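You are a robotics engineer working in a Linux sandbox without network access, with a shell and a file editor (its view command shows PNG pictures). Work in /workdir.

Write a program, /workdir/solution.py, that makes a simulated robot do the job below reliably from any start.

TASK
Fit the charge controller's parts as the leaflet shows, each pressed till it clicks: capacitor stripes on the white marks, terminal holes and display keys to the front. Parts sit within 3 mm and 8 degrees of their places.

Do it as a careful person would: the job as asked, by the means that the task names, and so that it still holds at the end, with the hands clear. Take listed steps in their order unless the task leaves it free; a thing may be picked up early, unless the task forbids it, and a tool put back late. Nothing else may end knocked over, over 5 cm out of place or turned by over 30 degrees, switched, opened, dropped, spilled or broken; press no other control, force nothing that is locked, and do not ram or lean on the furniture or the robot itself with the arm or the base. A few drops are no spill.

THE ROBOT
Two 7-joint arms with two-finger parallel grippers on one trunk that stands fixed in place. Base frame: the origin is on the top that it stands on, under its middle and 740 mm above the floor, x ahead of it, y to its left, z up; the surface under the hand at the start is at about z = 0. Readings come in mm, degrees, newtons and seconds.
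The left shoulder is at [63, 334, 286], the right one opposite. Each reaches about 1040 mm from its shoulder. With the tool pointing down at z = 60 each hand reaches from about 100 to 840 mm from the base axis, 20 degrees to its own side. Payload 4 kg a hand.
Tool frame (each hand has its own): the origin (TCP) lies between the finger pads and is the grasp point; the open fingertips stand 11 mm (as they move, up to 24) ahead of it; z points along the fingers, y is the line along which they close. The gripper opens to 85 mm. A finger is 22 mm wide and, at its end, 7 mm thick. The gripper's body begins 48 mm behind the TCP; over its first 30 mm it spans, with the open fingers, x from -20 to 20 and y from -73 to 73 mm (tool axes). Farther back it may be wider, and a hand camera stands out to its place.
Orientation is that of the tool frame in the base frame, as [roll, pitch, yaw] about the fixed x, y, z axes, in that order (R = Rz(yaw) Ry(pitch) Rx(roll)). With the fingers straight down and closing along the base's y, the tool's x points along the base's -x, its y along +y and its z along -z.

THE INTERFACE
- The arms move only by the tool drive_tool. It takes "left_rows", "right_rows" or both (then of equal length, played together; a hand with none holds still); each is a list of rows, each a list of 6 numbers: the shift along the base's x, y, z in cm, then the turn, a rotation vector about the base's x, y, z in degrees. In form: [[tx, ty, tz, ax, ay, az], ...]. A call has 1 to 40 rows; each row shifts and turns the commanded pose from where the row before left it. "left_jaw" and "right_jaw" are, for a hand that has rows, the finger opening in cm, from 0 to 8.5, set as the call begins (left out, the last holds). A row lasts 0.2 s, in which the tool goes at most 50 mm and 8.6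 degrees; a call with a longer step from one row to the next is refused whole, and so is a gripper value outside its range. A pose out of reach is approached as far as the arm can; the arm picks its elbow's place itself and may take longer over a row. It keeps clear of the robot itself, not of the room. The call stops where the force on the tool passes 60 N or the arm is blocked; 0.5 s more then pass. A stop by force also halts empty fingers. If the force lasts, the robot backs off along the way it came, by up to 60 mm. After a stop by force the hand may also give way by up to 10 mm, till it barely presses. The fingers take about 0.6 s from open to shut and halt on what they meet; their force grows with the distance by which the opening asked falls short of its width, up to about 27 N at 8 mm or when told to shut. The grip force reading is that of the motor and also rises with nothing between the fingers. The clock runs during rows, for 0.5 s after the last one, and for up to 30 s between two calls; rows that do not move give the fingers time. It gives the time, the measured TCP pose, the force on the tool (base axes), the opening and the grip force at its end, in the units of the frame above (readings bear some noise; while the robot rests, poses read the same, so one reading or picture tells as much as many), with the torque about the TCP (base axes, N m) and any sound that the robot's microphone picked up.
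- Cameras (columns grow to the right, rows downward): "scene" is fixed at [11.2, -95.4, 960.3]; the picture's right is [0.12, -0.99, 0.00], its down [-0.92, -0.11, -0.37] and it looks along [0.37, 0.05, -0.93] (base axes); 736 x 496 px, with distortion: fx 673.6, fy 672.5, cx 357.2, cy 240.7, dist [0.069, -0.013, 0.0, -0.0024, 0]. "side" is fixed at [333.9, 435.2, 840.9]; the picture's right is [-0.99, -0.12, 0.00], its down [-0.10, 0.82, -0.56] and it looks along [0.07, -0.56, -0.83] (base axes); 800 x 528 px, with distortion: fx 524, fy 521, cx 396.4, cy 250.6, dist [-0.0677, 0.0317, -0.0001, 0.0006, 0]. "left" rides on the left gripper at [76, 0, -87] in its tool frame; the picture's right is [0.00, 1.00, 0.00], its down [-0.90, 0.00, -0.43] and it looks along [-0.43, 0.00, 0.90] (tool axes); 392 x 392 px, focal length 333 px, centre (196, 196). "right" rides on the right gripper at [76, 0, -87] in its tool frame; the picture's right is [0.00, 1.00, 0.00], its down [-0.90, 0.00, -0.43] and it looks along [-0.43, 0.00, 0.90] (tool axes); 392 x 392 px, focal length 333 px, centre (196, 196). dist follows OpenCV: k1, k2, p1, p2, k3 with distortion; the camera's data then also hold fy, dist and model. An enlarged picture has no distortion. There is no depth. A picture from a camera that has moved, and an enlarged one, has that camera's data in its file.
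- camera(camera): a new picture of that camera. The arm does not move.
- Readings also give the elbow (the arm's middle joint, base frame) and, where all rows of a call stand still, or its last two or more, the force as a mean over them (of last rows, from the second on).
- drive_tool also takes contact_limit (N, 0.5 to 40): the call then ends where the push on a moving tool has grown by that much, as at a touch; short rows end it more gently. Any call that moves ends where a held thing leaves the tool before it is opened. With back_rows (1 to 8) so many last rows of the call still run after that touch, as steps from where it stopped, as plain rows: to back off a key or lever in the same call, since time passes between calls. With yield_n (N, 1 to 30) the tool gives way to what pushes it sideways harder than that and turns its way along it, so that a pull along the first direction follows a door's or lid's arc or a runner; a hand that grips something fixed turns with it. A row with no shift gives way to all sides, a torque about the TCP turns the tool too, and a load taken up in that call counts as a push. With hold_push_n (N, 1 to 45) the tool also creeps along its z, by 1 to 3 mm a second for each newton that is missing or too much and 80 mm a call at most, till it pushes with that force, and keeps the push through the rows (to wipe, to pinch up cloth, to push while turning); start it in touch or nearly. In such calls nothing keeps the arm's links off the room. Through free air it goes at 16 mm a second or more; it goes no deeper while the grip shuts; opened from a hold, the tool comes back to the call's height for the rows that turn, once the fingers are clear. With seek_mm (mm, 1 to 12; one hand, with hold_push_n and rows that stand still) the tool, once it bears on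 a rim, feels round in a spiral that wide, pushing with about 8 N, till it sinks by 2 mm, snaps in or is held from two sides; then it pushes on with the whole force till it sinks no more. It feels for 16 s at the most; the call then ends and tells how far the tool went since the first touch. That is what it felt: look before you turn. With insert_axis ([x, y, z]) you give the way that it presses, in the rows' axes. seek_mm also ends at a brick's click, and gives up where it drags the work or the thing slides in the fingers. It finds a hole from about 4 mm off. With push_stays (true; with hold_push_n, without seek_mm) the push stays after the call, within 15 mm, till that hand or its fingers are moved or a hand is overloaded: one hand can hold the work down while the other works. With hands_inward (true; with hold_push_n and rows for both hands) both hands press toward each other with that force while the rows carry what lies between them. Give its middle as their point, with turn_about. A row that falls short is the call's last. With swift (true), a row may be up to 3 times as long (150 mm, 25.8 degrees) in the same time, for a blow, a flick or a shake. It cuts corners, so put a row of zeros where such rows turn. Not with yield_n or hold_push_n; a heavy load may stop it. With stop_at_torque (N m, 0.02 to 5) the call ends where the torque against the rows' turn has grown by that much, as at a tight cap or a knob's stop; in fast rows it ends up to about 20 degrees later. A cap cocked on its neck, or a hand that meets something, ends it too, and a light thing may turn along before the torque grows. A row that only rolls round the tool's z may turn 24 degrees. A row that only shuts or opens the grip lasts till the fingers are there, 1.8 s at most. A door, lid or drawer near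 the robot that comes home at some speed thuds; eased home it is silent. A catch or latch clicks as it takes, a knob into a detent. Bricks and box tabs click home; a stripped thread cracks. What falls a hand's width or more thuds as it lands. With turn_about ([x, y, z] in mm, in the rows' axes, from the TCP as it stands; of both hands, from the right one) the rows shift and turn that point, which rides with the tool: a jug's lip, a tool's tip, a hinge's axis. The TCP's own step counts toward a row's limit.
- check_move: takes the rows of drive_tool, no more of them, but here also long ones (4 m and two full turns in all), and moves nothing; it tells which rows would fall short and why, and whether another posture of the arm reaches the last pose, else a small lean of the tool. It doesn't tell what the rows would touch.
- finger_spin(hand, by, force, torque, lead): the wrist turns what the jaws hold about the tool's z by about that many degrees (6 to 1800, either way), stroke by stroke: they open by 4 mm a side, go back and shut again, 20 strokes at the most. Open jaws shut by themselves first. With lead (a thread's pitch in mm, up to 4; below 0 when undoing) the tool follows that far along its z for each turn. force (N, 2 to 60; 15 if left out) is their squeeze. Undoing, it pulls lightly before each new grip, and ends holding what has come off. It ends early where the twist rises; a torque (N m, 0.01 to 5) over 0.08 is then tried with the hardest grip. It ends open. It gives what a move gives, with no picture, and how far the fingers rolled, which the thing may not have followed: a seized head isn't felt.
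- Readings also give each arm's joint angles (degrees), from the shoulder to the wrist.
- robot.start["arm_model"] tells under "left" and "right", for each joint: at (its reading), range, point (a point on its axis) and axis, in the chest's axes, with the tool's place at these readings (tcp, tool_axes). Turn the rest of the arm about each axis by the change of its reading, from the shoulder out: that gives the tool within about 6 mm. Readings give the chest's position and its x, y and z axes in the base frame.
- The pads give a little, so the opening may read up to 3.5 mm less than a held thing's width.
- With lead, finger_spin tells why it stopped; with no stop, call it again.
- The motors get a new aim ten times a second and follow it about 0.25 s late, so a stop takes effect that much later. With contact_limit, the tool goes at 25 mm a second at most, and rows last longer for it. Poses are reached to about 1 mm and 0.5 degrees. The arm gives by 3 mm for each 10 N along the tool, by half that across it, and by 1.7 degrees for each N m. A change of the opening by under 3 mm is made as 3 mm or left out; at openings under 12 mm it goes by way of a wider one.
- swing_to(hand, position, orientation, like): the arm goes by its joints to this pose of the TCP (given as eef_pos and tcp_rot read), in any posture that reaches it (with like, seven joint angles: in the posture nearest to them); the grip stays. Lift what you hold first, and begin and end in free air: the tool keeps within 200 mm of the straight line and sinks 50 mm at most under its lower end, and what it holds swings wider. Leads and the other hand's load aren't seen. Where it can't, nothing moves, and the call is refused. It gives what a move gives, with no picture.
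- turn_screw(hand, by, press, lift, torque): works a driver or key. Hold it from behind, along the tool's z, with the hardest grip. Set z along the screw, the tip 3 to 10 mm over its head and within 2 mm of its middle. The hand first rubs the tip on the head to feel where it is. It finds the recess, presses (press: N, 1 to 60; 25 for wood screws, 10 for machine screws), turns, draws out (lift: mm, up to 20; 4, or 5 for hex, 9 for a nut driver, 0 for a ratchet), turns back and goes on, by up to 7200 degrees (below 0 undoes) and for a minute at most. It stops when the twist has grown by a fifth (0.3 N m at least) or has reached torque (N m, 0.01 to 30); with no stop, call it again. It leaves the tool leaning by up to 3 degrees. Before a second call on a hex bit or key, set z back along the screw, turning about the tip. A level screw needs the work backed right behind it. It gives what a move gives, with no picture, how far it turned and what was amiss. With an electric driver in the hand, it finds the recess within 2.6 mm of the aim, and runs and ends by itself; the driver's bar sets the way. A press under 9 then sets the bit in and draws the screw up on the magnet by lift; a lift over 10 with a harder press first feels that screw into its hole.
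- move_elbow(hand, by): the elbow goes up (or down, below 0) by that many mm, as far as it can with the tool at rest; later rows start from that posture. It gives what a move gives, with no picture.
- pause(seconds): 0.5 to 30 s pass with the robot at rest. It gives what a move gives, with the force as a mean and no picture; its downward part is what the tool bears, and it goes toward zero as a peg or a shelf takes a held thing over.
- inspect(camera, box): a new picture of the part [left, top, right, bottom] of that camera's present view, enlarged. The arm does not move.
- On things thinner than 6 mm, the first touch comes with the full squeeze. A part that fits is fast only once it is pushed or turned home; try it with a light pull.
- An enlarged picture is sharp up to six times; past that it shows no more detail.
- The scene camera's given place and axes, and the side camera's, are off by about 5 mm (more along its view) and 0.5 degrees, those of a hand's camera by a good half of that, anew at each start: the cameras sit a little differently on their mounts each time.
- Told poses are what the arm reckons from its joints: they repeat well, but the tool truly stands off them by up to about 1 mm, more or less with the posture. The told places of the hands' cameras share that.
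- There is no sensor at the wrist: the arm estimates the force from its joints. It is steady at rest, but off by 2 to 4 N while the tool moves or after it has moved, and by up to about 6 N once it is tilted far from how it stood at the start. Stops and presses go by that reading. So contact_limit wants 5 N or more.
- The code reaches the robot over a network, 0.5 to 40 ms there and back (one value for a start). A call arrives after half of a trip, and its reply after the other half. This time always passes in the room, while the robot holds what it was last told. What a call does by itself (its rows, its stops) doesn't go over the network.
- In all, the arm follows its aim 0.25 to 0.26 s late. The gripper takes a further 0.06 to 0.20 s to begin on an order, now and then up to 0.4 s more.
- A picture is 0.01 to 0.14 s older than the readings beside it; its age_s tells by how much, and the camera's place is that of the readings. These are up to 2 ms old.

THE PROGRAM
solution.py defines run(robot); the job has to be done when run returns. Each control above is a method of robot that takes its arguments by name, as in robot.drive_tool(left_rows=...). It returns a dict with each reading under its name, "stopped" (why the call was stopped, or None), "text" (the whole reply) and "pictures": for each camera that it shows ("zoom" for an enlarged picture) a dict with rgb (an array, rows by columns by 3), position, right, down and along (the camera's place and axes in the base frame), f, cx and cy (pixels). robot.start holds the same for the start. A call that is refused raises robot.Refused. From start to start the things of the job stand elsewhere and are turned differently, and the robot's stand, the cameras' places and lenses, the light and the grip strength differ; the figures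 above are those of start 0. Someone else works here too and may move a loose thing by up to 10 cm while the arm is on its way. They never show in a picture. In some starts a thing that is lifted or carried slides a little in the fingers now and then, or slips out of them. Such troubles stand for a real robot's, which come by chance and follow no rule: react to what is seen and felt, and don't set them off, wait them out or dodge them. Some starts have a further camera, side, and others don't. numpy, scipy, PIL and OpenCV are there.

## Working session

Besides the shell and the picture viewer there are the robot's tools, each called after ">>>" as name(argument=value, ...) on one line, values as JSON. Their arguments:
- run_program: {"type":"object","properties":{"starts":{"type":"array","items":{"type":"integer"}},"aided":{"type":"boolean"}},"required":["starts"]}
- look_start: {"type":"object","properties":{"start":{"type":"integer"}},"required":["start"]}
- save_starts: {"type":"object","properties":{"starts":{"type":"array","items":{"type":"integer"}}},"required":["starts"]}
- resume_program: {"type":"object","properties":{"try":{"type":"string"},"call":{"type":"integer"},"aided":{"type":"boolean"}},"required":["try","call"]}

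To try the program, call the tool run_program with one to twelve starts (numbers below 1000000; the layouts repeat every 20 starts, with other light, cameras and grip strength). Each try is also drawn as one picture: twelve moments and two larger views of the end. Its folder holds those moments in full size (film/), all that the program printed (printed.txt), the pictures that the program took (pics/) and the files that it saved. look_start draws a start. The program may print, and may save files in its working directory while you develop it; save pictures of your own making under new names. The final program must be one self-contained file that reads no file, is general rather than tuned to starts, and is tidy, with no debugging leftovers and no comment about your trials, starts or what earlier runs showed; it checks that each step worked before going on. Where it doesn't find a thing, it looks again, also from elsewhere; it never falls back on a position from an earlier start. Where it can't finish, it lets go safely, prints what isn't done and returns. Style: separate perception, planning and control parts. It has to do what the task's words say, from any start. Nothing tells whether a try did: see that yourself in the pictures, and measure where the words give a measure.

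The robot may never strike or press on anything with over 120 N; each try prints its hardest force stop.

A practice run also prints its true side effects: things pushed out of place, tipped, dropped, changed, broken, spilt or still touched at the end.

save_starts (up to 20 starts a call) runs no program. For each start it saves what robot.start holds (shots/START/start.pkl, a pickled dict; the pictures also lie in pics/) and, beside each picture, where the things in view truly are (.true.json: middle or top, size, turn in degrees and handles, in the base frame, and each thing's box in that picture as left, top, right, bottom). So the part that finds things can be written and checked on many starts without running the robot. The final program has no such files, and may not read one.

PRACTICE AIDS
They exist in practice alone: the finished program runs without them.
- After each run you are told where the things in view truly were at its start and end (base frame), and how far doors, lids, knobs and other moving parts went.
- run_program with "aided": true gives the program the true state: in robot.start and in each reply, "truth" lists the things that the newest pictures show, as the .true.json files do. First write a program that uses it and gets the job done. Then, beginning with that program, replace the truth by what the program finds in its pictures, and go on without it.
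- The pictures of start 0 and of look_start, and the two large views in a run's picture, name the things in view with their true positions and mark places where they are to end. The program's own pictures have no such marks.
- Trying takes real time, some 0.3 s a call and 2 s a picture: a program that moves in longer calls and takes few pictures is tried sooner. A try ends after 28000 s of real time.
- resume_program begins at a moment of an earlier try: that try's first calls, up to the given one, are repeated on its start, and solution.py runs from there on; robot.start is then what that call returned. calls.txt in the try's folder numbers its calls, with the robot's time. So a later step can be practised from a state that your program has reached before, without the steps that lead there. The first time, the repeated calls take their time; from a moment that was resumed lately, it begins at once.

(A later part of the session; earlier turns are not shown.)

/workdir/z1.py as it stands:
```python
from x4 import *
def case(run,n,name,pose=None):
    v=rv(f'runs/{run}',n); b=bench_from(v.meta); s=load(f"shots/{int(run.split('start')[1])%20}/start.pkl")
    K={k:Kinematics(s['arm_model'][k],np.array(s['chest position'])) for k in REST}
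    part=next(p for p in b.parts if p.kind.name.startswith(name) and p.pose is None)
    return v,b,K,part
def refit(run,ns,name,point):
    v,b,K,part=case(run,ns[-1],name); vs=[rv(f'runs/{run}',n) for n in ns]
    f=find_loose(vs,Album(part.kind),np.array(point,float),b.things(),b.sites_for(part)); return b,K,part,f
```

```bash
cd /workdir; cat src/30_perception.py src/31_edges.py src/32_search.py src/33_calib.py src/33_ground.py
```

```text
# ==========================================================================
# Perception
# ==========================================================================

class View:
    """A picture with its camera's pose and lens."""

    def __init__(self, picture, correction=np.eye(4)):
        self.rgb = np.asarray(picture["rgb"], np.float32)
        axes = np.array([picture["right"], picture["down"], picture["along"]], float).T
        self.told = shift(*picture["position"])
        self.told[:3, :3] = Rotation.from_matrix(axes).as_matrix()
        self.pose = self.told @ correction
        self.focal = np.array([picture["f"], picture.get("fy", picture["f"])], float)
        self.centre = np.array([picture["cx"], picture["cy"]], float) - 0.5
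        self.dist = np.array(picture.get("dist", np.zeros(5)), float)
        self.size = np.array(self.rgb.shape[1::-1])

    @property
    def eye(self):
        return self.pose[:3, 3]

    @property
    def tool(self):
        """For a hand's camera: the tool's pose as the picture was taken."""
        return self.told @ inverse(CAMERA_MOUNT)

    def scale(self, pose):
        """Pixels to the mm at a pose."""
        return self.focal[0] / np.linalg.norm(pose[:3, 3] - self.eye)

    def project(self, points):
        local = (np.asarray(points, float) - self.eye) @ self.pose[:3, :3]
        flat = local[..., :2] / np.maximum(local[..., 2:], 1.0)
        if self.dist.any():
            k1, k2, p1, p2, k3 = self.dist
            x, y = np.moveaxis(flat, -1, 0)
            r2 = np.minimum(x * x + y * y, 1.0)
            gain = 1 + r2 * (k1 + r2 * (k2 + r2 * k3))
            flat = np.stack([x * gain + 2 * p1 * x * y + p2 * (r2 + 2 * x * x),
                             y * gain + p1 * (r2 + 2 * y * y) + 2 * p2 * x * y], axis=-1)
        return flat * self.focal + self.centre

    def rays(self, pixels):
        flat = (np.asarray(pixels, float) - self.centre) / self.focal
        if self.dist.any():
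            flat = cv2.undistortPoints(flat.reshape(-1, 1, 2), np.eye(3), self.dist).reshape(flat.shape)
        return unit(np.concatenate([flat, np.ones_like(flat[..., :1])], axis=-1)) @ self.pose[:3, :3].T

    def inside(self, pixels, margin=0.0):
        return ((pixels >= margin) & (pixels <= self.size - 1 - margin)).all(axis=-1)

    def sample(self, pixels):
        """The colours at a two-dimensional array of pixels."""
        return cv2.remap(self.rgb, pixels.astype(np.float32), None, cv2.INTER_LINEAR,
                         borderMode=cv2.BORDER_REPLICATE)


OPPONENT = np.array([[0.29, 0.29, 0.29], [0.71, -0.71, 0.0], [0.41, 0.41, -0.82]]).T


class Outline:
    """The edges of a shape that a picture should show, with the change of colour across each."""

    def __init__(self, view, shape, pose, scene):
        points, tangents, index, crease = shape.outline(carry(inverse(pose), view.eye))
        world = carry(pose, points)
        keep = np.flatnonzero(view.inside(view.project(world), 4))
        depth = np.linalg.norm(world[keep] - view.eye, axis=1)
        keep = keep[scene.cast(view.eye, unit(world[keep] - view.eye), shrink=0.5)[0] > depth - 0.5]
        self.view, self.scale = view, view.scale(pose)
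        self.points, self.pixels = points[keep], view.project(world[keep])
        self.runs = unit(view.project(carry(pose, self.points + 0.1 * tangents[keep])) - self.pixels)
        self.normals = self.runs[:, ::-1] * (1, -1)

        gap = max(0.3 * self.scale, 0.6)
        sides = np.concatenate([self.pixels - gap * self.normals, self.pixels + gap * self.normals])
        colours, things = scene.paint(view.eye, view.rays(sides))
        before, behind = np.split(colours, 2)
        border = np.not_equal(*np.split(things, 2))
        owners = shape.owners[index[keep]]
        own = shape.colours[owners]
        self.strokes = shape.strokes[owners]
        alone = np.minimum(length(before - own), length(behind - own)) > 40
        line = 0.5 * (own - LACQUER) * (alone | (shape.halves[owners, 0] < 3))[:, None]
        contrast = np.where(self.strokes[:, None], line, behind - before) @ OPPONENT
        strength = length(contrast)
        shiny = (own == STEEL).all(axis=1)
        self.sense = unit(contrast) * ((length(contrast * (0.4, 1, 1)) > 22) & ~shiny)[:, None]
        self.faint = np.clip(0.15 * strength, 4, 10)
        notable = np.clip(strength / 25 + shiny, border * (before + behind).min(axis=1) / 500, 1)
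        self.expected = shape.weights[index[keep]] * np.where(crease[keep], 0.3, 1.0) * notable

    def response(self, slopes):
        """How strongly the slopes of colour (points, trials, channels) speak for each edge."""
        size = length(slopes)
        agree = np.maximum(dot(slopes, self.sense[:, None]), 0)
        return np.where(self.sense.any(axis=1)[:, None], agree ** 2 / np.maximum(size, 1e-3), size)

    def trace(self, reach):
        """Finds each edge in the picture, within `reach` mm of where it should be."""
        self.found, self.weights = self.pixels, self.expected
        if not len(self.points):
            return self
        width = max(reach * self.scale, 1.5)
        step = max(0.5, width / 24)
        sharp, soft = max(0.7, step) / step, max(0.3 * self.scale, 0.7, step) / step
        margin = int(2.5 * soft) + 1
        steps = np.arange(-int(width / step) - margin - 1, int(width / step) + margin + 2) * step
        line = self.pixels[:, None] + steps[:, None] * self.normals[:, None]
        profile = sum(self.view.sample(line + s * 0.3 * self.scale * self.runs[:, None]) for s in (-1, 0, 1))
        profile = (profile - profile.mean(axis=1, keepdims=True)) / 3 @ OPPONENT
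        slopes = np.where(self.strokes[:, None, None], -3 * soft ** 2 * gaussian_filter1d(profile, soft, 1, order=2),
                          2.5 * sharp * gaussian_filter1d(profile, sharp, 1, order=1))
        score, steps = self.response(slopes[:, margin:-margin]), steps[margin:-margin]
        peak = (score[:, 1:-1] >= score[:, :-2]) & (score[:, 1:-1] > score[:, 2:])
        rating = peak * score[:, 1:-1] * np.exp(-0.5 * (steps[1:-1] / width) ** 2)
        best, row = rating.argmax(axis=1) + 1, np.arange(len(score))
        low, top, high = (score[row, best + d] for d in (-1, 0, 1))
        fine = np.clip(0.5 * (low - high) / np.minimum(low - 2 * top + high, -1e-6), -0.5, 0.5)
        self.found = self.pixels + (steps[best] + fine * step)[:, None] * self.normals
        self.weights = self.expected * rating.any(axis=1) * np.clip((top - 1.5) / self.faint, 0, 1)
        return self

    def misses(self, pose):
        """How far, in pixels, each point lies off its traced edge with the shape at that pose."""
        return dot(self.view.project(carry(pose, self.points)) - self.found, self.normals)

    def rate(self, poses, blur):
        """For each of many poses near its own: the weight of the outline that falls on fitting edges."""
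        if not len(self.points):
            return np.zeros(len(poses))
        sigma = max(blur * self.scale, 0.7)
        smooth = cv2.GaussianBlur((self.view.rgb @ OPPONENT).astype(np.float32), (0, 0), sigma)
        world = np.einsum("kij,nj->nki", poses[:, :3, :3], self.points) + poses[:, :3, 3]
        pixels = self.view.project(world).astype(np.float32)
        right, down = (cv2.remap(cv2.Sobel(smooth, -1, *order, scale=2.5 * sigma / 8), pixels, None, cv2.INTER_LINEAR)
                       for order in ((1, 0), (0, 1)))
        across, along = (right * way[:, :1, None] + down * way[:, 1:, None] for way in (self.normals, self.runs))
        response = np.maximum(self.response(across) - length(along), 0)
        return self.expected @ (response / (response + self.faint[:, None]))


def trials(pose, *ranges, axes=np.eye(4)):
    """A pose, varied by all combinations of the values given for three shifts and three turns in those axes."""
    steps = np.array(np.meshgrid(*ranges), float).reshape(6, -1).T.reshape(-1, 2, 3) @ axes[:3, :3].T
    poses = np.tile(pose, (len(steps), 1, 1))
    poses[:, :3, :3] = Rotation.from_rotvec(steps[:, 1], degrees=True).as_matrix() @ pose[:3, :3]
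    poses[:, :3, 3] += steps[:, 0]
    return poses


def span(reach, step):
    return np.arange(-round(reach / step), round(reach / step) + 1) * step


def best_trial(views, shape, pose, poses, others, blur=0.4):
    """Of many poses near `pose`, the one at which the shape's outline best falls on the pictures' edges."""
    scene = Scene([(shape, pose), *others])
    return poses[sum(Outline(view, shape, pose, scene).rate(poses, blur) for view in views).argmax()]


@dataclass
class Fit:
    """A fitted pose; how much of the expected outline bears it out, and how much was in view."""
    pose: np.ndarray
    support: float
    extent: float
    outlines: list


def fit_pose(views, shape, guess, spread, others=(), reaches=(1.0, 0.5), axes=np.eye(4)):
    """Moves a shape from `guess` till its edges lie on those of the pictures.

    `spread` is how far it may go (three shifts and three turns in those
    axes); `others` are the shapes round it, with their poses.
    """
    pose, into_axes = guess, np.kron(np.eye(2), axes[:3, :3].T @ guess[:3, :3])
    stiffness = into_axes.T @ np.diag(1 / np.maximum(spread, 1e-3) ** 2) @ into_axes
    for reach in reaches:
        scene = Scene([(shape, pose), *others])
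        outlines = [Outline(view, shape, pose, scene).trace(reach) for view in views]
        for cut in (1.2, 0.8, 0.6):
            matrix, pull = stiffness.copy(), stiffness @ offset(pose, guess)
            for outline in outlines:
                miss = outline.misses(pose)
                slopes = np.stack([outline.misses(pose @ nudge(0.01 * e)) - miss for e in np.eye(6)], 1) / 0.01
                trust = np.maximum(1 - (miss / max(cut * reach * outline.scale, 1.2)) ** 2, 0) ** 2
                weight = outline.weights * trust / max(1.0, 0.25 * outline.scale) ** 2
                matrix += slopes.T @ (weight[:, None] * slopes)
                pull -= slopes.T @ (weight * miss)
            pose = pose @ nudge(np.linalg.solve(matrix, pull))
    extent = sum(outline.expected.sum() for outline in outlines)
    borne = sum(outline.weights[np.abs(outline.misses(pose)) < max(0.35 * outline.scale, 0.8)].sum()
                for outline in outlines)
    return Fit(pose, borne / max(extent, 1e-6), extent, outlines)


def level_grid(middle, radius, cell):
    """The points of a level square round `middle`: rows run along y, columns along x."""
    steps = np.arange(-int(radius / cell), int(radius / cell) + 1) * cell
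    x, y = np.meshgrid(steps, steps)
    return np.stack([x, y, np.zeros_like(x)], axis=-1) + middle


def flattened(view, grid, cell):
    """The picture as it falls on a level grid; what it doesn't show is taken as table."""
    pixels = view.project(grid)
    blur = 0.4 * cell * view.focal[0] / np.linalg.norm(grid.mean(axis=(0, 1)) - view.eye)
    colours = cv2.remap(cv2.GaussianBlur(view.rgb, (0, 0), max(blur, 0.3)), pixels.astype(np.float32), None,
                        cv2.INTER_LINEAR)
    colours[~view.inside(pixels)] = TABLE
    return colours


def likeness(colours):
    """Colours in the form in which they are compared: brightness counts less than hue."""
    return cv2.GaussianBlur((np.sqrt(colours) * 12 @ OPPONENT).astype(np.float32), (0, 0), 0.7)


def search(view, placed, middle, radius, headings, cell, margin=8.0):
    """Finds the level pose, within `radius` of `middle`, at which a group of shapes looks most like the picture.

    Gives the correlation and the pose.
    """
    middle = np.asarray(middle, float)
    size = max(np.abs(carry(pose, shape.edges[:, 0])[:, :2]).max() for shape, pose in placed) * 1.42 + margin
    window, area = level_grid(middle, size, cell), level_grid(middle, int(size / cell) * cell + radius, cell)
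    picture = likeness(flattened(view, area, cell))
    rays = unit(window - view.eye).reshape(-1, 3)
    rim = cv2.getStructuringElement(cv2.MORPH_ELLIPSE, (2 * int(margin / cell) + 1,) * 2)
    best = -1.0, shift(*middle)
    for angle in headings:
        pose = shift(*middle) @ turn(z=angle)
        colours, number = Scene([(shape, pose @ at) for shape, at in placed]).paint(view.eye, rays)
        mask = cv2.dilate((number >= 0).reshape(window.shape[:2]).astype(np.uint8), rim)
        scores = correlation(picture, likeness(colours.reshape(window.shape)), mask)
        row, column = np.unravel_index(scores.argmax(), scores.shape)
        if scores[row, column] > best[0]:
            half = len(window) // 2
            best = float(scores[row, column]), shift(*area[row + half, column + half]) @ turn(z=angle)
    return best


def correlation(picture, template, mask):
    """The normalised correlation of a masked template; flat regions score low."""
    mask = mask.astype(np.float32)
    count = mask.sum()
    template = (template - (template * mask[..., None]).sum(axis=(0, 1)) / count) * mask[..., None]
    power = float((template ** 2).sum())
    spread = cv2.matchTemplate((picture ** 2).sum(axis=2), mask, cv2.TM_CCORR)
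    for channel in cv2.split(picture):
        spread -= cv2.matchTemplate(channel, mask, cv2.TM_CCORR) ** 2 / count
    return cv2.matchTemplate(picture, template, cv2.TM_CCORR) / np.sqrt(power * np.maximum(spread, 0.25 * power))


def locate(view, placed, middle, radius, headings):
    """A coarse search for a large thing, then a finer one."""
    _, pose = search(view, placed, middle, radius, headings, 4.0, 12.0)
    return search(view, placed, pose[:3, 3], 8.0, heading(pose) + np.arange(-6, 6.1, 1.5), 2.0)


def calibrate(views, board):
    """Finds how a hand's camera truly sits on its mount, from pictures of the board in several postures.

    Gives the camera's correction, the board's pose and the least support of any picture.
    """
    fits = []
    for view in views:
        _, guess = search(view, [(BOARD, np.eye(4))], board[:3, 3], 20.0, heading(board) + np.arange(-3, 3.1, 1.5), 1.5)
        fits.append(fit_pose([view], BOARD, guess, (8, 8, 8, 1, 1, 2), reaches=(3.0, 2.0, 1.0, 0.5)))
    start = shift(*fits[0].pose[:2, 3], BOARD_HEIGHT) @ turn(z=heading(fits[0].pose))

    def misfit(values):
        correction, pose = nudge(values[:6]), start @ nudge(values[6:])
        rows = [values / (3, 3, 5, 0.3, 0.3, 0.3, 20, 20, 0.7, 0.05, 0.05, 5)]
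        for view, fit in zip(views, fits):
            seen = view.told @ correction @ inverse(view.pose) @ fit.pose
            rows.append(offset(pose, seen) / (0.25, 0.25, 0.25, 0.12, 0.12, 0.05))
        return np.concatenate(rows)

    values = least_squares(misfit, np.zeros(12), loss="soft_l1", f_scale=2.0).x
    return nudge(values[:6]), start @ nudge(values[6:]), min(fit.support for fit in fits)



def disc(radius):
    return cv2.getStructuringElement(cv2.MORPH_ELLIPSE, (2 * int(radius) + 1,) * 2)


def is_table(colours):
    """Which colours have the hue of the table, in light or in shade."""
    red, green, blue = np.moveaxis(colours + 3, -1, 0)
    return (red < 0.3 * (green + blue)) & (np.abs(np.log(blue / green)) < 0.3) & (green > 15)


MAP_CORNER, MAP_SIZE = np.array([-100, -800]), np.array([1000, 1600])


class Ground:
    """Where the pictures have shown bare table. Anything else that isn't part of the job is in the way."""

    CELL, LOW, SLOPE = 5, 55.0, 2.0

    def __init__(self):
        x, y = np.meshgrid(*(np.arange(0, size, self.CELL) + self.CELL / 2 for size in MAP_SIZE))
        self.grid = np.stack([x + MAP_CORNER[0], y + MAP_CORNER[1], np.zeros_like(x)], axis=-1)
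        self.bare = np.zeros(x.shape, bool)

    def note(self, view):
        pixels = view.project(self.grid)
        self.bare |= view.inside(pixels) & is_table(view.sample(pixels))

    def is_bare(self, places):
        x, y = np.moveaxis(np.clip(places[..., :2] - MAP_CORNER, 0, MAP_SIZE - 1) // self.CELL, -1, 0).astype(int)
        return self.bare[y, x]

    def heights(self, known):
        """For each cell, how high a strange thing may stand there: narrow ones are taken as low, wide ones to lean back."""
        free = cv2.morphologyEx(self.bare.astype(np.uint8), cv2.MORPH_OPEN, disc(1))
        for shape, pose in known:
            corners = (carry(pose, shape.corners) - self.grid[0, 0])[:, :2] / self.CELL
            hull = cv2.convexHull(np.round(corners).astype(np.int32))
            cv2.fillConvexPoly(free, hull, 1)
            cv2.polylines(free, [hull], True, 1, 5)
        low, wide = (cv2.morphologyEx(1 - free, cv2.MORPH_OPEN, disc(radius)) for radius in (2, 8))
        ahead = self.grid[..., 0] - MAP_CORNER[0]
        depth = ahead - np.maximum.accumulate(ahead * (1 - wide), axis=1)
        return (low * self.LOW + depth * self.SLOPE).astype(np.float32)
```

```bash
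cd /workdir; cat src/33_loose.py src/34_bench.py; cat dbg.py inj.py ed.py
```

```text
def affinity(colours, others):
    """How alike colours are, from 0 to 1. Light and shade count little."""
    first, second = ((each + 10) @ OPPONENT for each in (colours, others))
    hue = first[..., 1:] / first[..., :1] - second[..., 1:] / second[..., :1]
    return 1 / (1 + 36 * dot(hue, hue) + 1.4 * np.log(first[..., 0] / second[..., 0]) ** 2)


def grain(colours):
    """A picture's edges as vectors of twice their angle, so that light on dark counts as dark on light."""
    smooth = likeness(colours)
    right, down = (cv2.Sobel(smooth, -1, *order, scale=1 / 8) for order in ((1, 0), (0, 1)))
    power = dot(right, right) + dot(down, down) + 4.0
    return np.dstack([dot(right, right) - dot(down, down), 2 * dot(right, down)]) / power[..., None]


def facing(point, eye):
    """The frame at a point whose z axis goes to the eye."""
    sight = unit(eye - point)
    return shift(*point) @ turn(*unit(np.cross(UP, sight)) * np.degrees(np.arccos(sight[2])))


class Album:
    """How a kind of part looks from all sides: its edges, and where it shows each of its colours."""

    EYE, BACKDROP, CHANCE = 200 * UP, (255, 0, 255), 0.2

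    def __init__(self, kind):
        self.kind, corners = kind, kind.shape.corners
        self.middle = (corners.min(axis=0) + corners.max(axis=0)) / 2
        self.radius = length(corners - self.middle).max()
        self.cell = max(1.0, self.radius / 16)
        self.half = int(self.radius / self.cell) + 3
        self.palette = np.unique(kind.shape.colours, axis=0)
        pictures, poses = [], []
        for tilt in np.arange(0, 181, 22.5):
            for roll in np.linspace(0, 360, max(4 * round(4 * np.sin(np.radians(tilt))), 1), endpoint=False):
                pose = turn(x=tilt) @ turn(z=roll)
                layers = self.portrait(pose)
                for angle in range(0, 360, 10):
                    warp = cv2.getRotationMatrix2D((2 * self.half,) * 2, -angle, 1.0) / 2
                    picture = cv2.warpAffine(layers, warp, (2 * self.half + 1,) * 2, flags=cv2.INTER_NEAREST)
                    picture[..., :2] = picture[..., :2] @ turn(z=2 * angle)[:2, :2].T
                    pictures.append(picture)
                    poses.append(turn(z=angle) @ pose)
        self.pictures, self.poses = np.array(pictures), np.array(poses)
        self.colour = self.palette[self.pictures[..., 2:].sum(axis=(0, 1, 2)).argmax()]
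        self.dues = 0.3 * (self.pictures[..., :2] ** 2).sum(axis=(1, 2, 3))

    def plane(self, margin):
        return level_grid(np.zeros(3), (self.half + margin + 0.1) * self.cell, self.cell / 2)

    def portrait(self, pose):
        """The part's edges and the patches of its colours, seen from above when it is turned to that pose."""
        plane, scene = self.plane(0), Scene([(self.kind.shape, pose @ shift(*-self.middle))])
        _, number, normal = scene.cast(self.EYE, unit(plane - self.EYE).reshape(-1, 3))
        paints = np.where(number[:, None] < 0, self.BACKDROP, scene.colours[number]).reshape(plane.shape)
        shading = (0.9 + normal @ (0.1, 0.15, 0.1)).reshape(*plane.shape[:2], 1)
        patches = [(paints == paint).all(axis=2) for paint in self.palette]
        return cv2.GaussianBlur(np.dstack([grain(paints * shading), *patches]).astype(np.float32), (0, 0), 1.0)

    def match(self, view, frame, known, reach):
        """How well a view agrees with each picture, at each shift of up to `reach` cells in a frame's plane."""
        plane = carry(frame, self.plane(reach))
        colours = flattened(view, plane, self.cell / 2)
        behind = known.paint(view.eye, unit(plane - view.eye).reshape(-1, 3))[0].reshape(plane.shape)
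        usual = np.maximum(affinity(colours, behind), self.CHANCE)
        odds = [0.15 * np.tanh(np.log(affinity(colours, paint) / usual)) for paint in self.palette]
        layers = cv2.GaussianBlur(np.dstack([grain(colours), *odds]).astype(np.float32), (0, 0), 1.5)[::2, ::2]
        windows = np.lib.stride_tricks.sliding_window_view(layers, self.pictures.shape[1:])
        scores = self.pictures.reshape(len(self.poses), -1) @ windows.reshape((2 * reach + 1) ** 2, -1).T
        return (scores - self.dues[:, None]).reshape(-1, 2 * reach + 1, 2 * reach + 1)

    def spot(self, view, ray, known, reach):
        """The best agreement near a line of sight, and where the part's middle would then be."""
        distance = min(known.cast(view.eye, ray[None])[0][0], view.eye[2] / -ray[2])
        frame = facing(view.eye + ray * (distance - 10), view.eye)
        scores = self.match(view, frame, known, reach).max(axis=0)
        row, column = np.array(np.unravel_index(scores.argmax(), scores.shape)) - reach
        return scores.max(), carry(frame, (column * self.cell, row * self.cell, 0))

    def guesses(self, views, point, known, count=3):
        """The poses near a point, in different attitudes, that agree best with all the views together."""
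        reach, steps = int(16 / self.cell), lattice((-8, 8), (-8, 8), (-14, 16), 1.2 * self.cell)
        frames = [facing(point, view.eye) for view in views]
        poses, total = frames[0] @ self.poses, 0.0
        for view, frame in zip(views, frames):
            own, seen = (Rotation.from_matrix(each[:, :3, :3]).as_quat() for each in (self.poses, inverse(frame) @ poses))
            column, row = np.clip(np.round(steps @ frame[:3, :2] / self.cell).astype(int) + reach, 0, 2 * reach).T
            total += self.match(view, frame, known, reach)[np.abs(seen @ own.T).argmax(axis=1)][:, row, column]
        chosen, axes = [], [2] if self.kind.round else [0, 1, 2]
        for index in np.argsort(-total.max(axis=1))[:400]:
            pose = shift(*steps[total[index].argmax()]) @ poses[index] @ shift(*-self.middle)
            new = all(np.abs(np.diag(inverse(pose) @ other)[axes]).min() < 0.87 for other in chosen)
            if new and len(chosen) < count and not known.buries(self.kind.shape, pose):
                chosen.append(pose)
        return chosen


def sightings(view, album, bench, fingers, near):
    """The places where a hand's picture may show a part that isn't accounted for, the likeliest first."""
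    known = Scene([fingers, *bench.things()])
    pixels = np.dstack(np.meshgrid(*(np.arange(0, size, 2.0) for size in view.size)))
    rays, colours = view.rays(pixels), view.sample(pixels)
    behind, things = (np.array(rows) for rows in zip(*(known.paint(view.eye, row) for row in rays)))
    places = view.eye - rays * (view.eye[2] / rays[..., 2:])
    familiar = (things > 0) | bench.ground.is_bare(places)
    colours *= np.median(behind[familiar].sum(axis=1) / (colours[familiar].sum(axis=1) + 1))
    hue = affinity(colours, 0.9 * album.colour)
    odd_colours = np.maximum(hue - np.maximum(affinity(colours, behind), album.CHANCE), 0)
    odd_edges = np.maximum(length(grain(colours)) - cv2.dilate(length(grain(behind)), disc(1)), 0)
    hidden = cv2.dilate((things == 0).astype(np.uint8), disc(6))
    evidence = (odd_colours + hue * odd_edges) * np.where(familiar, 1, 0.2) * (1 - hidden)
    blur = album.radius / 8 * view.focal[0] / view.eye[2]
    evidence = cv2.GaussianBlur(evidence, (0, 0), blur) / (1 + (length(places - near) / 120) ** 2)
    peaks = np.argwhere((evidence == cv2.dilate(evidence, disc(3 * blur))) & (evidence > 0.003))
    peaks = sorted(map(tuple, peaks), key=lambda peak: -evidence[peak])[:12]
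    spots = [(evidence[peak], *album.spot(view, rays[peak], known, 8)) for peak in peaks]
    return [point for _, _, point in sorted(spots, key=lambda spot: -spot[0] * max(spot[1], 10))]


def resemblance(views, shape, pose, others):
    """How well a shape at that pose agrees with the pictures.

    Gives the agreement of its pattern of light and dark, that of its colours,
    and that of the colours which would be there without it.
    """
    corners, scenes, results = carry(pose, shape.corners), (Scene([(shape, pose), *others]), Scene(others)), []
    middle = corners.mean(axis=0)
    for view in views:
        plane = carry(facing(middle, view.eye), level_grid(np.zeros(3), length(corners - middle).max(), 0.5))
        (painted, things), (bare, _) = (scene.paint(view.eye, unit(plane - view.eye).reshape(-1, 3)) for scene in scenes)
        own = cv2.erode((things == 0).reshape(plane.shape[:2]).astype(np.uint8), disc(1)) > 0
        picture, painted, bare = flattened(view, plane, 0.5), painted.reshape(plane.shape), bare.reshape(plane.shape)
        if own.sum() > 50:
            model, seen = (tones - tones.mean(axis=0) for tones in (likeness(each)[own] for each in (painted, picture)))
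            power = (dot(model, model).mean() + 9) * (dot(seen, seen).mean() + 9)
            results.append((dot(model, seen).mean() / np.sqrt(power),
                            *(affinity(each, picture)[own].mean() for each in (painted, bare))))
    return np.mean(results or [(0, 0, 0)], axis=0)


def find_loose(views, album, point, others, sites):
    """The fit of a part that lies near a point in any attitude, or stands in one of the sites there; or None.

    The first view is the one from above.
    """
    kind, known, middle = album.kind, Scene(others), shift(z=album.kind.size[2] / 2)

    def best(guesses):
        fits = [fit_pose(views, kind.shape, guess, (3, 3, 3, 8, 8, 8), others, (2.5, 1.5, 1.0, 0.5)) for guess in guesses]
        return max(fits, key=lambda fit: fit.support + 0.5 * resemblance(views, kind.shape, fit.pose, others)[0] -
                   known.buries(kind.shape, fit.pose))

    def turned(pose, turns):
        return [pose @ middle @ each @ inverse(middle) for each in turns]

    _, point = album.spot(views[0], unit(point - views[0].eye), known, 5)
    guesses = album.guesses(views, point, known)
    guesses += [site.pose for site in sites if length((site.pose[:3, 3] - point)[:2]) < 15]
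    if not guesses:
        return None
    fit = best(guesses)
    if fit.support < 0.7:
        fit = best(turned(fit.pose, [turn(*axis) for axis in np.r_[[(0, 0, 0)], np.eye(3), -np.eye(3)] * 10]))
    rolls = np.arange(0, kind.period, 30 if kind.round else 180)
    fit = best(turned(fit.pose, [turn(x=flip) @ turn(z=roll) for flip in (0, 180) for roll in rolls]))
    pattern, colouring, usual = resemblance(views, kind.shape, fit.pose, others)
    whole = sum(Outline(view, kind.shape, fit.pose, Scene([(kind.shape, fit.pose)])).expected.sum() for view in views)
    note("loose", kind.middle(fit.pose), lean(fit.pose), heading(fit.pose), fit.support, fit.extent / whole, pattern, colouring, usual)
    alike = fit.extent > 0.5 * whole and pattern > 0.15 and colouring > max(0.2, usual + 0.6 - fit.support * 1.1)
    sunk = carry(fit.pose, kind.shape.corners)[:, 2].min() < -3.5 or known.buries(kind.shape, fit.pose)
    return fit if alike and not sunk else None

@dataclass(eq=False)
class Fixture:
    """The board or a tray, with the arm on whose side it stands."""
    name: str
    shape: Shape
    side: str
    pose: np.ndarray


@dataclass(eq=False)
class Site:
    """A seat on the board or a slot in a tray."""
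    fixture: Fixture
    place: np.ndarray

    @property
    def pose(self):
        return self.fixture.pose @ self.place

    def turns(self, period):
        return [Site(self.fixture, self.place @ turn(z=angle)) for angle in range(0, 360, period)]


@dataclass(eq=False)
class Part:
    """A part, the slot that it came in and its seat. It stands in a site, is loose at a pose, or is to be sought."""
    kind: Kind
    slot: Site
    seat: Site
    site: Site = None
    loose: np.ndarray = None
    last: np.ndarray = None
    clicked: bool = False
    misses: tuple = ()

    @property
    def pose(self):
        return self.site.pose if self.site else self.loose

    @property
    def seated(self):
        return self.site is not None and self.site.fixture is self.seat.fixture

    @property
    def fitted(self):
        return self.seated and self.clicked

    def lose(self, last):
        self.site, self.loose, self.last = None, None, last

    def settle(self, pose):
        """Notes where it was seen: in its seat, in its slot, or loose."""
        self.site, self.loose = None, pose
        plain = self.kind.round and self.kind.period < 360
        for site in self.seat.turns(self.kind.period) + self.slot.turns(180):
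            x, y, z, *_, roll = offset(site.pose, pose)
            if np.hypot(x, y) < 2 and z < self.kind.lead - 1.2 and lean(pose) < 8 and (plain or abs(roll) < 8):
                self.site = site
        self.clicked &= self.seated and pose[2, 3] < self.seat.pose[2, 3] + 1.5


class Bench:
    """What is known of the board, the trays and the parts."""

    def __init__(self):
        self.board = Fixture("board", BOARD, "left", None)
        self.trays = [Fixture(f"{side} tray", tray_shape(packing), side, None)
                      for side, packing in zip(("left", "right"), PACKING)]
        slots = [(kind, Site(tray, shift(x, y) @ turn(z=angle)))
                 for tray, packing in zip(self.trays, PACKING) for kind, x, y, angle in packing]
        self.parts = []
        for kind, place in LEAFLET:
            _, slot = slots.pop([packed for packed, _ in slots].index(kind))
            self.parts.append(Part(kind, slot, Site(self.board, shift(*place)), slot))
        self.ground = Ground()

    def contents(self, fixture):
        """A fixture and the parts that stand in it, in its own frame."""
        return [(fixture.shape, np.eye(4))] + [(part.kind.shape, part.site.place) for part in self.parts
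                                               if part.site and part.site.fixture is fixture]

    def vacancies(self, kind):
        """The empty slots that suit a kind's pins, each both ways round."""
        taken = [part.site.pose[:3, 3] for part in self.parts if part.site]
        slots = [part.slot for part in self.parts
                 if part.kind.feet[0] > kind.feet[0] - 0.1 and abs(part.kind.feet[1] - kind.feet[1]) < 0.1]
        return [site for slot in slots for site in slot.turns(180)
                if all(length(slot.pose[:3, 3] - place) > 5 for place in taken)]

    def sites_for(self, part):
        """The sites in which a part may stand, each in all the ways that it fits."""
        return part.seat.turns(part.kind.period) + self.vacancies(part.kind)

    def things(self, *but):
        """Each shape on the bench with its pose, leaving out some."""
        return ([(each.shape, each.pose) for each in (self.board, *self.trays) if each not in but] +
                [(part.kind.shape, part.pose) for part in self.parts if part not in but and part.pose is not None])


def find_fixture(view, contents, middle, radius, headings):
    """A fixture's pose in a hand's picture, from its own edges and those of the parts in it."""
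    _, guess = locate(view, contents, middle, radius, headings)
    whole = Shape([replace(solid, pose=pose @ solid.pose) for shape, pose in contents for solid in shape.solids], 2.0)
    guess = best_trial([view], whole, guess, trials(guess, span(4, 1), span(4, 1), 0, 0, 0, span(2, 1)), [], 0.7)
    return fit_pose([view], whole, guess, (3, 3, 0.1, 0.05, 0.05, 2), reaches=(2.0, 1.0, 0.7))


def find_again(view, fixture, others):
    """A fixture's pose in a picture from just over it, if it has hardly moved."""
    near = trials(fixture.pose, span(3, 0.6), span(3, 0.6), 0, 0, 0, 0)
    start = best_trial([view], fixture.shape, fixture.pose, near, others)
    return fit_pose([view], fixture.shape, start, (1, 1, 1, 0.03, 0.03, 0.1), others, (1.5, 0.7, 0.5))


def likelier(plain, bold, margin=0.08):
    """Of two fits the first, unless the second is clearly better."""
    return bold if bold.support > plain.support + margin else plain


def find_near(views, kind, guess, others, reach):
    """A part that lies as `guess` has it, though it may have been shifted by `reach` and turned a little."""
    swivel = 0.5 if kind.round and abs(guess[2, 2]) > 0.98 else 3.0
    spread = (3, 3, 0.3 * len(views) ** 2, 0.01, 0.01, swivel)
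    near = trials(guess, span(reach, 0.8), span(reach, 0.8), 0, 0, 0, span(swivel, 3))
    starts = guess, best_trial(views[-1:], kind.shape, guess, near, others)
    return likelier(*(fit_pose(views, kind.shape, start, spread, others) for start in starts), margin=0.0)


def stripe_roll(view, pose, others):
    """How far an upright capacitor is turned from that pose, by the stripe on its rim; 0 if that doesn't show."""
    angles = np.arange(-180, 180)
    radial = -np.c_[np.cos(np.radians(angles)), np.sin(np.radians(angles)), np.zeros(360)]
    rim = carry(pose, np.multiply.outer((7.3, 7.7, 8.1), radial) + CAPACITOR.size[2] * UP)
    tones = np.median(view.sample(view.project(rim)).mean(axis=2), axis=0)
    seen = Scene(others).cast(view.eye, unit(rim[1] - view.eye))[0] > length(rim[1] - view.eye)
    dark, light = np.percentile(tones * seen, (50, 90))
    bright = np.clip((tones - dark) / max(light - dark, 1) - 0.45, -0.25, 0.25) * seen
    scores = uniform_filter1d(bright, 69, mode="wrap") - 1e-4 * np.abs(angles)
    if light < 1.5 * dark + 8 or scores.max() < 0.1:
        return 0.0
    aside = wrapped(angles - angles[scores.argmax()])
    return angles[scores.argmax()] + aside[(bright > 0) & (np.abs(aside) < 45)].mean()


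def find_slid(view, kind, expected, others):
    """An upright part between the fingers, which may have slid or tipped in them."""
    axes = turn(z=heading(view.tool @ turn(z=90)) + 90)

    def fit(start, *spread):
        return fit_pose([view], kind.shape, start, spread, others, (0.7, 0.5), axes)

    def seek(start, *ranges):
        return best_trial([view], kind.shape, start, trials(start, *ranges, axes=axes), others, blur=0.3)

    still = fit(expected, 0.03, 0.03, 0.3, 0.05, 0.05, 0.05)
    slid = fit(seek(expected, 0, 0, np.arange(-9, 4, 0.3), 0, 0, 0), 0.03, 0.03, 1.0, 0.05, 0.05, 0.05)
    level = fit(seek(slid.pose, span(2, 0.4), 0, span(2, 0.4), 0, 0, 0), 1.0, 0.1, 1.0, 0.05, 0.05, 0.05)
    askew = fit(seek(slid.pose, span(3, 0.5), 0, span(2, 0.5), 0, span(12, 2), 0), 1.0, 0.1, 1.0, 0.3, 3.0, 0.05)
    note("held", still.support, slid.support, level.support, askew.support, offset(expected, askew.pose))
    upright = likelier(still, slid)
    tipped = length(offset(upright.pose, askew.pose)[3:5]) > 6 and askew.support > max(upright.support, level.support) + 0.12
    return askew if tipped else upright


def find_held(view, kind, held, others):
    """A part that was at `held` in the tool's frame. A capacitor may also have rolled."""
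    fit = find_slid(view, kind, view.tool @ held, others)
    roll = stripe_roll(view, fit.pose, others) if kind is CAPACITOR else 0
    return find_slid(view, kind, view.tool @ held @ turn(z=roll), others) if abs(roll) > 3 else fit


def find_proud(view, kind, seat, others):
    """A part that stands in its seat, though perhaps not home."""
    proud = best_trial([view], kind.shape, seat, trials(seat, 0, 0, np.arange(0, kind.lead + 1, 0.4), 0, 0, 0), others)
    return likelier(*(fit_pose([view], kind.shape, start, (0.15, 0.15, 0.2, 0.1, 0.1, 0.1), others) for start in (seat, proud)))


import pickle, sys
np.set_printoptions(precision=2,suppress=True,linewidth=200)
LOG=open('log.txt','w'); CALLS=[0]; NOTES=[]
HELD=[None]; LAST=[None]
def note(*a):
    if a[0] in('REF','CUR'): HELD[0]=a[1]; a=a[:1]
    s=' '.join(f'{x:.2f}' if isinstance(x,float) else str(x) for x in a); LOG.write(s+'\n'); LOG.flush(); NOTES.append(s)
class Spy:
    def __init__(s,robot): s.r=robot; s.start=robot.start; s.Refused=robot.Refused
    def __getattr__(s,name):
        f=getattr(s.r,name)
        def g(**o):
            r=f(**o); CALLS[0]+=1; LAST[0]=r.get('truth')
            if name in('drive_tool','swing_to'):
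                h=o.get('hand') or ('left' if 'left_rows' in o else 'right')
                ex={k:v for k,v in r.items() if not k.startswith(('left','right','chest','stopped')) and k not in('text','pictures','truth','clock','arm_model')}
                opt={k:v for k,v in o.items() if 'rows' not in k and k!='insert_axis'} if name=='drive_tool' else f"SWING to {np.round(o['position'],1)} like {np.round(o['like'])} got {np.round(r[h+'_joint angles'])} E{r[h+'_elbow']}"
                ex={k:v for k,v in ex.items() if 'so far' not in k}
                if any('leant' in k for k in ex): print(CALLS[0],ex)
                LOG.write(f"   #{CALLS[0]} {r['clock']} {h[0]} {r[h+'_eef_pos']} {r[h+'_tcp_rot']} F{r[h+'_force']} op {r[h+'_opening']}/{r[h+'_gripper_force']} E{r[h+'_elbow'][1]} {opt or ''} {(r['stopped'] or '')[:110]} {ex or ''}\n")
            elif r.get('pictures'):
                p=dict(list(r['pictures'].values())[0]); p['rgb']=cv2.imencode('.png',np.asarray(p['rgb'],np.uint8))[1].tobytes()
                arm=JOB[0].arms.get(o.get('camera')) if JOB else None
                m=dict(picture=p,camera=o.get('camera'),correction=arm.correction if arm else np.eye(4),opening=arm.opening if arm else 0,state=state() if JOB else None,truth=r.get('truth'),held=HELD[0])
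                pickle.dump(m,open(f'v{CALLS[0]:03d}.pkl','wb'))
                LOG.write(f"   #{CALLS[0]} {name} {o.get('camera')}"+(f" aim-cam {offset(View(list(r["pictures"].values())[0]).tool,arm.pose)} bias {arm.bias}" if arm else '')+'\n')
            LOG.flush()
            return r
        return g
JOB=[]
def state():
    j=JOB[0]; b=j.bench
    return dict(order=1,board=b.board.pose,trays=[t.pose for t in b.trays],parts=[(p.site and ([b.board,*b.trays].index(p.site.fixture),p.site.place),p.loose,p.clicked) for p in b.parts],bare=np.packbits(b.ground.bare),load={s:a.load and b.parts.index(a.load) for s,a in j.arms.items()},arms={s:(a.correction,a.bias.copy(),a.pose) for s,a in j.arms.items()})
_init=Job.__init__
def init(self,robot): _init(self,robot); JOB[:]=[self]
Job.__init__=init
_run=run
def run(robot):
    _run(Spy(robot))
    print('clicked',sum(p.fitted for p in JOB[0].bench.parts),'rim',sum(n.startswith('rim') for n in NOTES),'calls',CALLS[0],'refused',sum(n.startswith('REFUSED') for n in NOTES))

RNG=[None]; PLAN=[None]; COUNT={}
_pick=Job.pick; _travel=Arm.travel; _move=Arm.move
def let_fall(arm,rise=0):
    load=arm.load; arm.load=None; PLAN[0]=None; COUNT[load]=COUNT.get(load,0)+1
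    note('INJECT',load.kind.name,arm.pose[:3,3]); print('inject',load.kind.name,np.round(arm.pose[:3,3]))
    arm.set_jaw(arm.opening+7)
    if rise: _move(arm,shift(z=rise)@arm.aim)
    arm.set_jaw(0); arm.load=load; arm.drive([np.zeros(6)])
def pick(self,arm,part,plan):
    if RNG[0] is None: RNG[0]=np.random.default_rng(int(abs(self.bench.trays[0].pose[0,3])*1000))
    r=RNG[0]; PLAN[0]=None
    if r.random()<RATE/(1+COUNT.get(part,0))**2: PLAN[0]=r.choice(['lift','up','swing'],p=[.15,.15,.7])
    _pick(self,arm,part,plan)
def move(self,*t,**o):
    if self.load and PLAN[0]=='lift':
        _move(self,shift(z=RNG[0].uniform(1,9))@self.aim); let_fall(self,35)
    return _move(self,*t,**o)
def travel(self,target,*later):
    if self.load and PLAN[0]=='up':
        _move(self,shift(z=RNG[0].uniform(15,70))@self.aim); let_fall(self,25)
    if self.load and PLAN[0]=='swing':
        _move(self,raised(self.aim,125)); f=min(RNG[0].uniform(0,1.15),1)
        _move(self,shift(*(target-self.aim)[:2,3]*f)@self.aim); let_fall(self)
    return _travel(self,target,*later)
Job.pick=pick; Arm.travel=travel; Arm.move=move
RATE=0.25
def sub(f,a,b):
    f='src/'+f if not f.startswith(('dbg','dev')) else f
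    s=open(f).read(); assert a in s,(f,a); open(f,'w').write(s.replace(a,b))
def cut(f,a,b,new):
    f='src/'+f if not f.startswith(('dbg','dev')) else f
    s=open(f).read(); i=s.index(a); j=s.index(b,i) if b else len(s); open(f,'w').write(s[:i]+new+s[j:])
```

```bash
cd /workdir; ls runs | tail -40; ls runs/020_start72 | head -20; tail -30 runs/020_start72/printed.txt | cut -c1-300; cat z12.py
```

```text
016_start43
016_start44
016_start46
016_start47
016_start48
016_start49
016_start51
017_start52
017_start53
017_start54
017_start55
017_start56
017_start57
018_start52
018_start54
019_start58
019_start59
019_start60
019_start61
019_start62
019_start63
019_start64
019_start65
019_start66
019_start67
020_start68
020_start69
020_start70
020_start71
020_start72
020_start73
020_start74
020_start75
020_start76
020_start77
021_start2
021_start3
021_start4
021_start5
mock
calls.txt
film
film.png
log.txt
pics
printed.txt
solution.py
v003.pkl
v005.pkl
v007.pkl
v009.pkl
v011.pkl
v013.pkl
v016.pkl
v020.pkl
v022.pkl
v024.pkl
v026.pkl
v028.pkl
v030.pkl
inject buzzer [ 295. -119.  124.]
buzzer: it slipped out of the fingers
inject heat sink [ 377. -130.  125.]
heat sink: it slipped out of the fingers
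heat sink: it is not in its place
heat sink: the fingers met something
heat sink: the fingers met something
heat sink: the fingers met something
heat sink: the fingers met something
heat sink: the fingers met something
heat sink: the fingers met something
heat sink: the fingers met something
All parts are fitted.
clicked 16 rim 12 calls 827
from z1 import *
run,n=sys.argv[1],int(sys.argv[2])
v=rv('runs/'+run,n); b=bench_from(v.meta)
c=Relief(b).cells; im=np.dstack([np.clip(c*4,0,255),np.clip(c*2,0,255),np.clip(c*.5,0,255)])
for x in range(0,900,100): im[:,x+100]=(0,90,255)
im=im[200:1400,100:800].transpose(1,0,2)[::-1,::-1]
sc=cv2.imread(f'runs/{run}/pics/000_scene.png')[...,::-1]
save('pics/a.png',np.hstack([cv2.resize(im,(850,496),interpolation=cv2.INTER_AREA),cv2.resize(sc,(736,496))]))
```

```bash
cd /workdir; grep -n "#45[0-9] \|#46[0-9] \|#47[0-9] \|TROUBLE\|fixture\|loose\|plan\|=====" runs/020_start72/log.txt | cut -c1-260 | tail -70
```

```text
675:   #468 camera right aim-cam [-0.39 -0.25  0.24 -0.01  0.05  0.01] bias [ 0.36 -0.82 -1.57]
676:fixture right tray [ 0.27  0.08  0.01 -0.    0.   -0.02] 0.96
677:   #469 949.0 r [299.3, -348.7, 221.4] [179.8, 0.0, -90.0] F[0.3, -1.2, 1.8] op 85.0/0.1 E-332.9 SWING to [ 299.6 -349.1  221.5] like [ -3.  -3.  -0. 127.   0.  56. -87.] got [ -7.  -3.  -2. 127.  -0.  56. -85.] E[40.1, -332.9, 706.1]  
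678:   #470 953.1 l [312.9, 131.7, 240.7] [-171.9, -6.2, -67.9] F[0.1, -1.7, 1.3] op 85.0/0.1 E334.1 SWING to [313.  131.4 241.1] like [ 43.   1.   0. 120.   6.  51.  20.] got [ 23.   1. -19. 120.   6.  50.  21.] E[65.9, 334.1, 707.1]  
679:   #471 955.7 l [329.8, -52.8, 260.7] [180.0, -19.9, -45.2] F[-0.4, -1.6, -0.9] op 85.0/0.1 E260.9 SWING to [329.6 -52.1 261.2] like [ 58.  12.  -0. 105.   6.  43. -17.] got [ 56.  12.  -1. 106.   7.  43. -16.] E[112.0, 260.9, 698.1]  
680:   #472 camera left aim-cam [-0.51  0.17  0.04 -0.08  0.01  0.01] bias [ 1.33 -0.52 -0.48]
681:fixture board [-0.14  0.29  0.01 -0.01 -0.   -0.01] 0.77
682:   #473 958.6 l [391.0, 204.9, 243.2] [-180.0, -20.2, 0.0] F[-1.0, -0.9, 0.2] op 85.0/0.0 E338.1 SWING to [390.7 204.2 243.1] like [ 30.  -0.  -0. 124.  15.  40. -41.] got [ 35.  -1.   6. 124.  15.  40. -39.] E[57.1, 338.1, 707.1]  
683:   #474 camera left aim-cam [-0.15  0.18  0.07 -0.01 -0.02 -0.07] bias [ 1.44 -0.57 -0.42]
684:fixture left tray [-0.3   0.13 -0.01  0.    0.    0.01] 0.93
685:   #475 961.7 l [446.4, -33.8, 242.0] [-179.7, -20.0, -44.9] F[-0.6, 0.9, -0.7] op 85.0/0.1 E235.0 SWING to [446.1 -33.3 242.9] like [43. 21.  0. 97. -1. 42.  2.] got [42. 20. -1. 97.  0. 42.  2.] E[172.9, 235.0, 680.0]  
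686:   #476 camera left aim-cam [-0.34 -0.15  0.09 -0.07  0.07  0.03] bias [ 1.47 -0.52 -0.39]
688:   #477 965.4 l [399.6, -0.5, 125.5] [179.8, -25.0, -44.8] F[0.8, -1.0, -0.5] op 85.0/0.1 E217.9 SWING to [399.5  -0.2 125.3] like [ 44.  25.  -0. 122.  -2.   8.   2.] got [ 42.  24.  -2. 123.   0.   8.   1.] E[190.9, 217.9, 670.1]  
689:   #478 inspect left aim-cam [ 0.01  0.28 -0.1  -0.03  0.05 -0.05] bias [ 1.49 -0.6  -0.34]
690:   #479 969.2 l [420.3, -65.5, 125.3] [-179.9, 10.1, -90.2] F[1.5, -1.7, -0.6] op 85.0/0.0 E101.2 SWING to [420.9 -65.1 125.4] like [51. 46. -0. 72.  7. 70. 36.] got [51. 46. -1. 73.  8. 69. 36.] E[255.1, 101.2, 581.0]  
696:loose [420.14 -20.41  11.95] 89.88 -177.64 0.68 0.92 0.36 0.78 0.08
699:plan None right 5.00 4.88 18.00 23.10 [188.08 -31.14  12.05]
707:TROUBLE the fingers met something
713:fixture right tray [ 0.19 -0.06 -0.01  0.   -0.   -0.01] 0.96
718:fixture board [-0.31 -0.31 -0.03  0.    0.   -0.01] 0.76
721:fixture left tray [ 0.07 -0.15 -0.    0.   -0.    0.01] 0.96
733:loose [419.48 -19.9   11.83] 90.18 12.73 0.71 0.92 0.38 0.77 0.08
736:plan None right 0.00 0.18 18.00 23.10 [187.7  -30.83  12.05]
744:TROUBLE the fingers met something
750:fixture right tray [-0.24  0.04 -0.01  0.    0.   -0.01] 0.97
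755:fixture board [ 0.32  0.21  0.01  0.   -0.    0.01] 0.77
758:fixture left tray [ 0.41  0.23  0.02 -0.    0.   -0.03] 0.96
770:loose [418.61 -19.58  11.92] 90.03 138.02 0.64 0.89 0.40 0.78 0.09
771:plan None left 0.00 0.09 26.02 31.01 [190.87 -31.22  12.05]
778:TROUBLE the fingers met something
784:fixture right tray [-0.16  0.22  0.01 -0.   -0.    0.02] 0.96
790:fixture board [ 0.05 -0.06 -0.01  0.    0.01  0.01] 0.75
793:fixture left tray [-0.09 -0.19 -0.02  0.   -0.   -0.01] 0.93
805:loose [418.47 -19.46  11.84] 90.41 105.43 0.61 0.90 0.40 0.78 0.09
806:plan None left 5.00 4.68 26.02 38.17 [190.78 -31.26  12.05]
812:TROUBLE the fingers met something
818:fixture right tray [ 0.27 -0.02 -0.01  0.   -0.   -0.01] 0.94
824:fixture board [-0.04  0.07  0.01 -0.01 -0.    0.01] 0.76
827:fixture left tray [-0.04  0.01 -0.01  0.   -0.    0.03] 0.92
839:loose [418.61 -19.37  12.32] 90.12 113.78 0.60 0.89 0.39 0.77 0.08
840:plan None left 5.00 5.13 26.02 38.05 [190.85 -31.22  12.05]
847:TROUBLE the fingers met something
853:fixture right tray [-0.1  -0.19  0.01 -0.   -0.    0.03] 0.96
859:fixture board [-0.12 -0.2   0.01  0.    0.   -0.02] 0.74
862:fixture left tray [-0.19  0.06  0.01 -0.   -0.   -0.01] 0.95
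874:loose [418.75 -19.45  12.25] 90.48 -90.82 0.67 0.90 0.39 0.77 0.09
875:plan None left 0.00 0.19 26.02 31.20 [190.62 -31.09  12.05]
882:TROUBLE the fingers met something
888:fixture right tray [ 0.22  0.04 -0.01 -0.    0.   -0.02] 0.96
894:fixture board [ 0.24  0.32  0.    0.01 -0.   -0.02] 0.74
897:fixture left tray [ 0.01  0.03  0.01 -0.    0.   -0.02] 0.91
909:loose [418.45 -19.36  12.09] 90.27 -48.84 0.64 0.89 0.40 0.76 0.08
910:plan None left 5.00 4.39 26.02 38.11 [191.03 -31.35  12.06]
916:TROUBLE the fingers met something
922:fixture right tray [-0.27  0.13  0.01 -0.   -0.    0.01] 0.96
928:fixture board [-0.27 -0.12  0.   -0.   -0.01  0.03] 0.75
931:fixture left tray [ 0.11  0.17 -0.01  0.   -0.    0.03] 0.95
943:loose [418.49 -19.56  12.19] 90.30 120.44 0.67 0.90 0.39 0.77 0.08
946:plan None right 0.00 0.41 26.02 31.13 [187.38 -56.84  12.05]
970:fixture right tray [-0.13 -0.04 -0.01  0.   -0.    0.01] 0.95
975:fixture board [ 0.01 -0.23  0.   -0.    0.   -0.04] 0.76
978:fixture left tray [-0.08 -0.17 -0.    0.    0.   -0.02] 0.91
992:loose [190.1  -43.14  12.16] 90.96 74.83 0.85 1.04 0.42 0.67 0.09
993:plan board left 25.00 65.96 18.00 30.05 [ 377.51 -127.97   30.05]
1026:===== capacitor
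1027:plan board left 0.00 0.01 17.99 30.00 [378.12  18.04  29.84]
1057:===== capacitor
1058:plan board left 0.00 0.01 17.99 30.00 [377.73 -13.21  30.38]
1088:===== capacitor
1092:plan board right 0.00 0.01 17.98 30.00 [377.82 -44.02  30.28]
```

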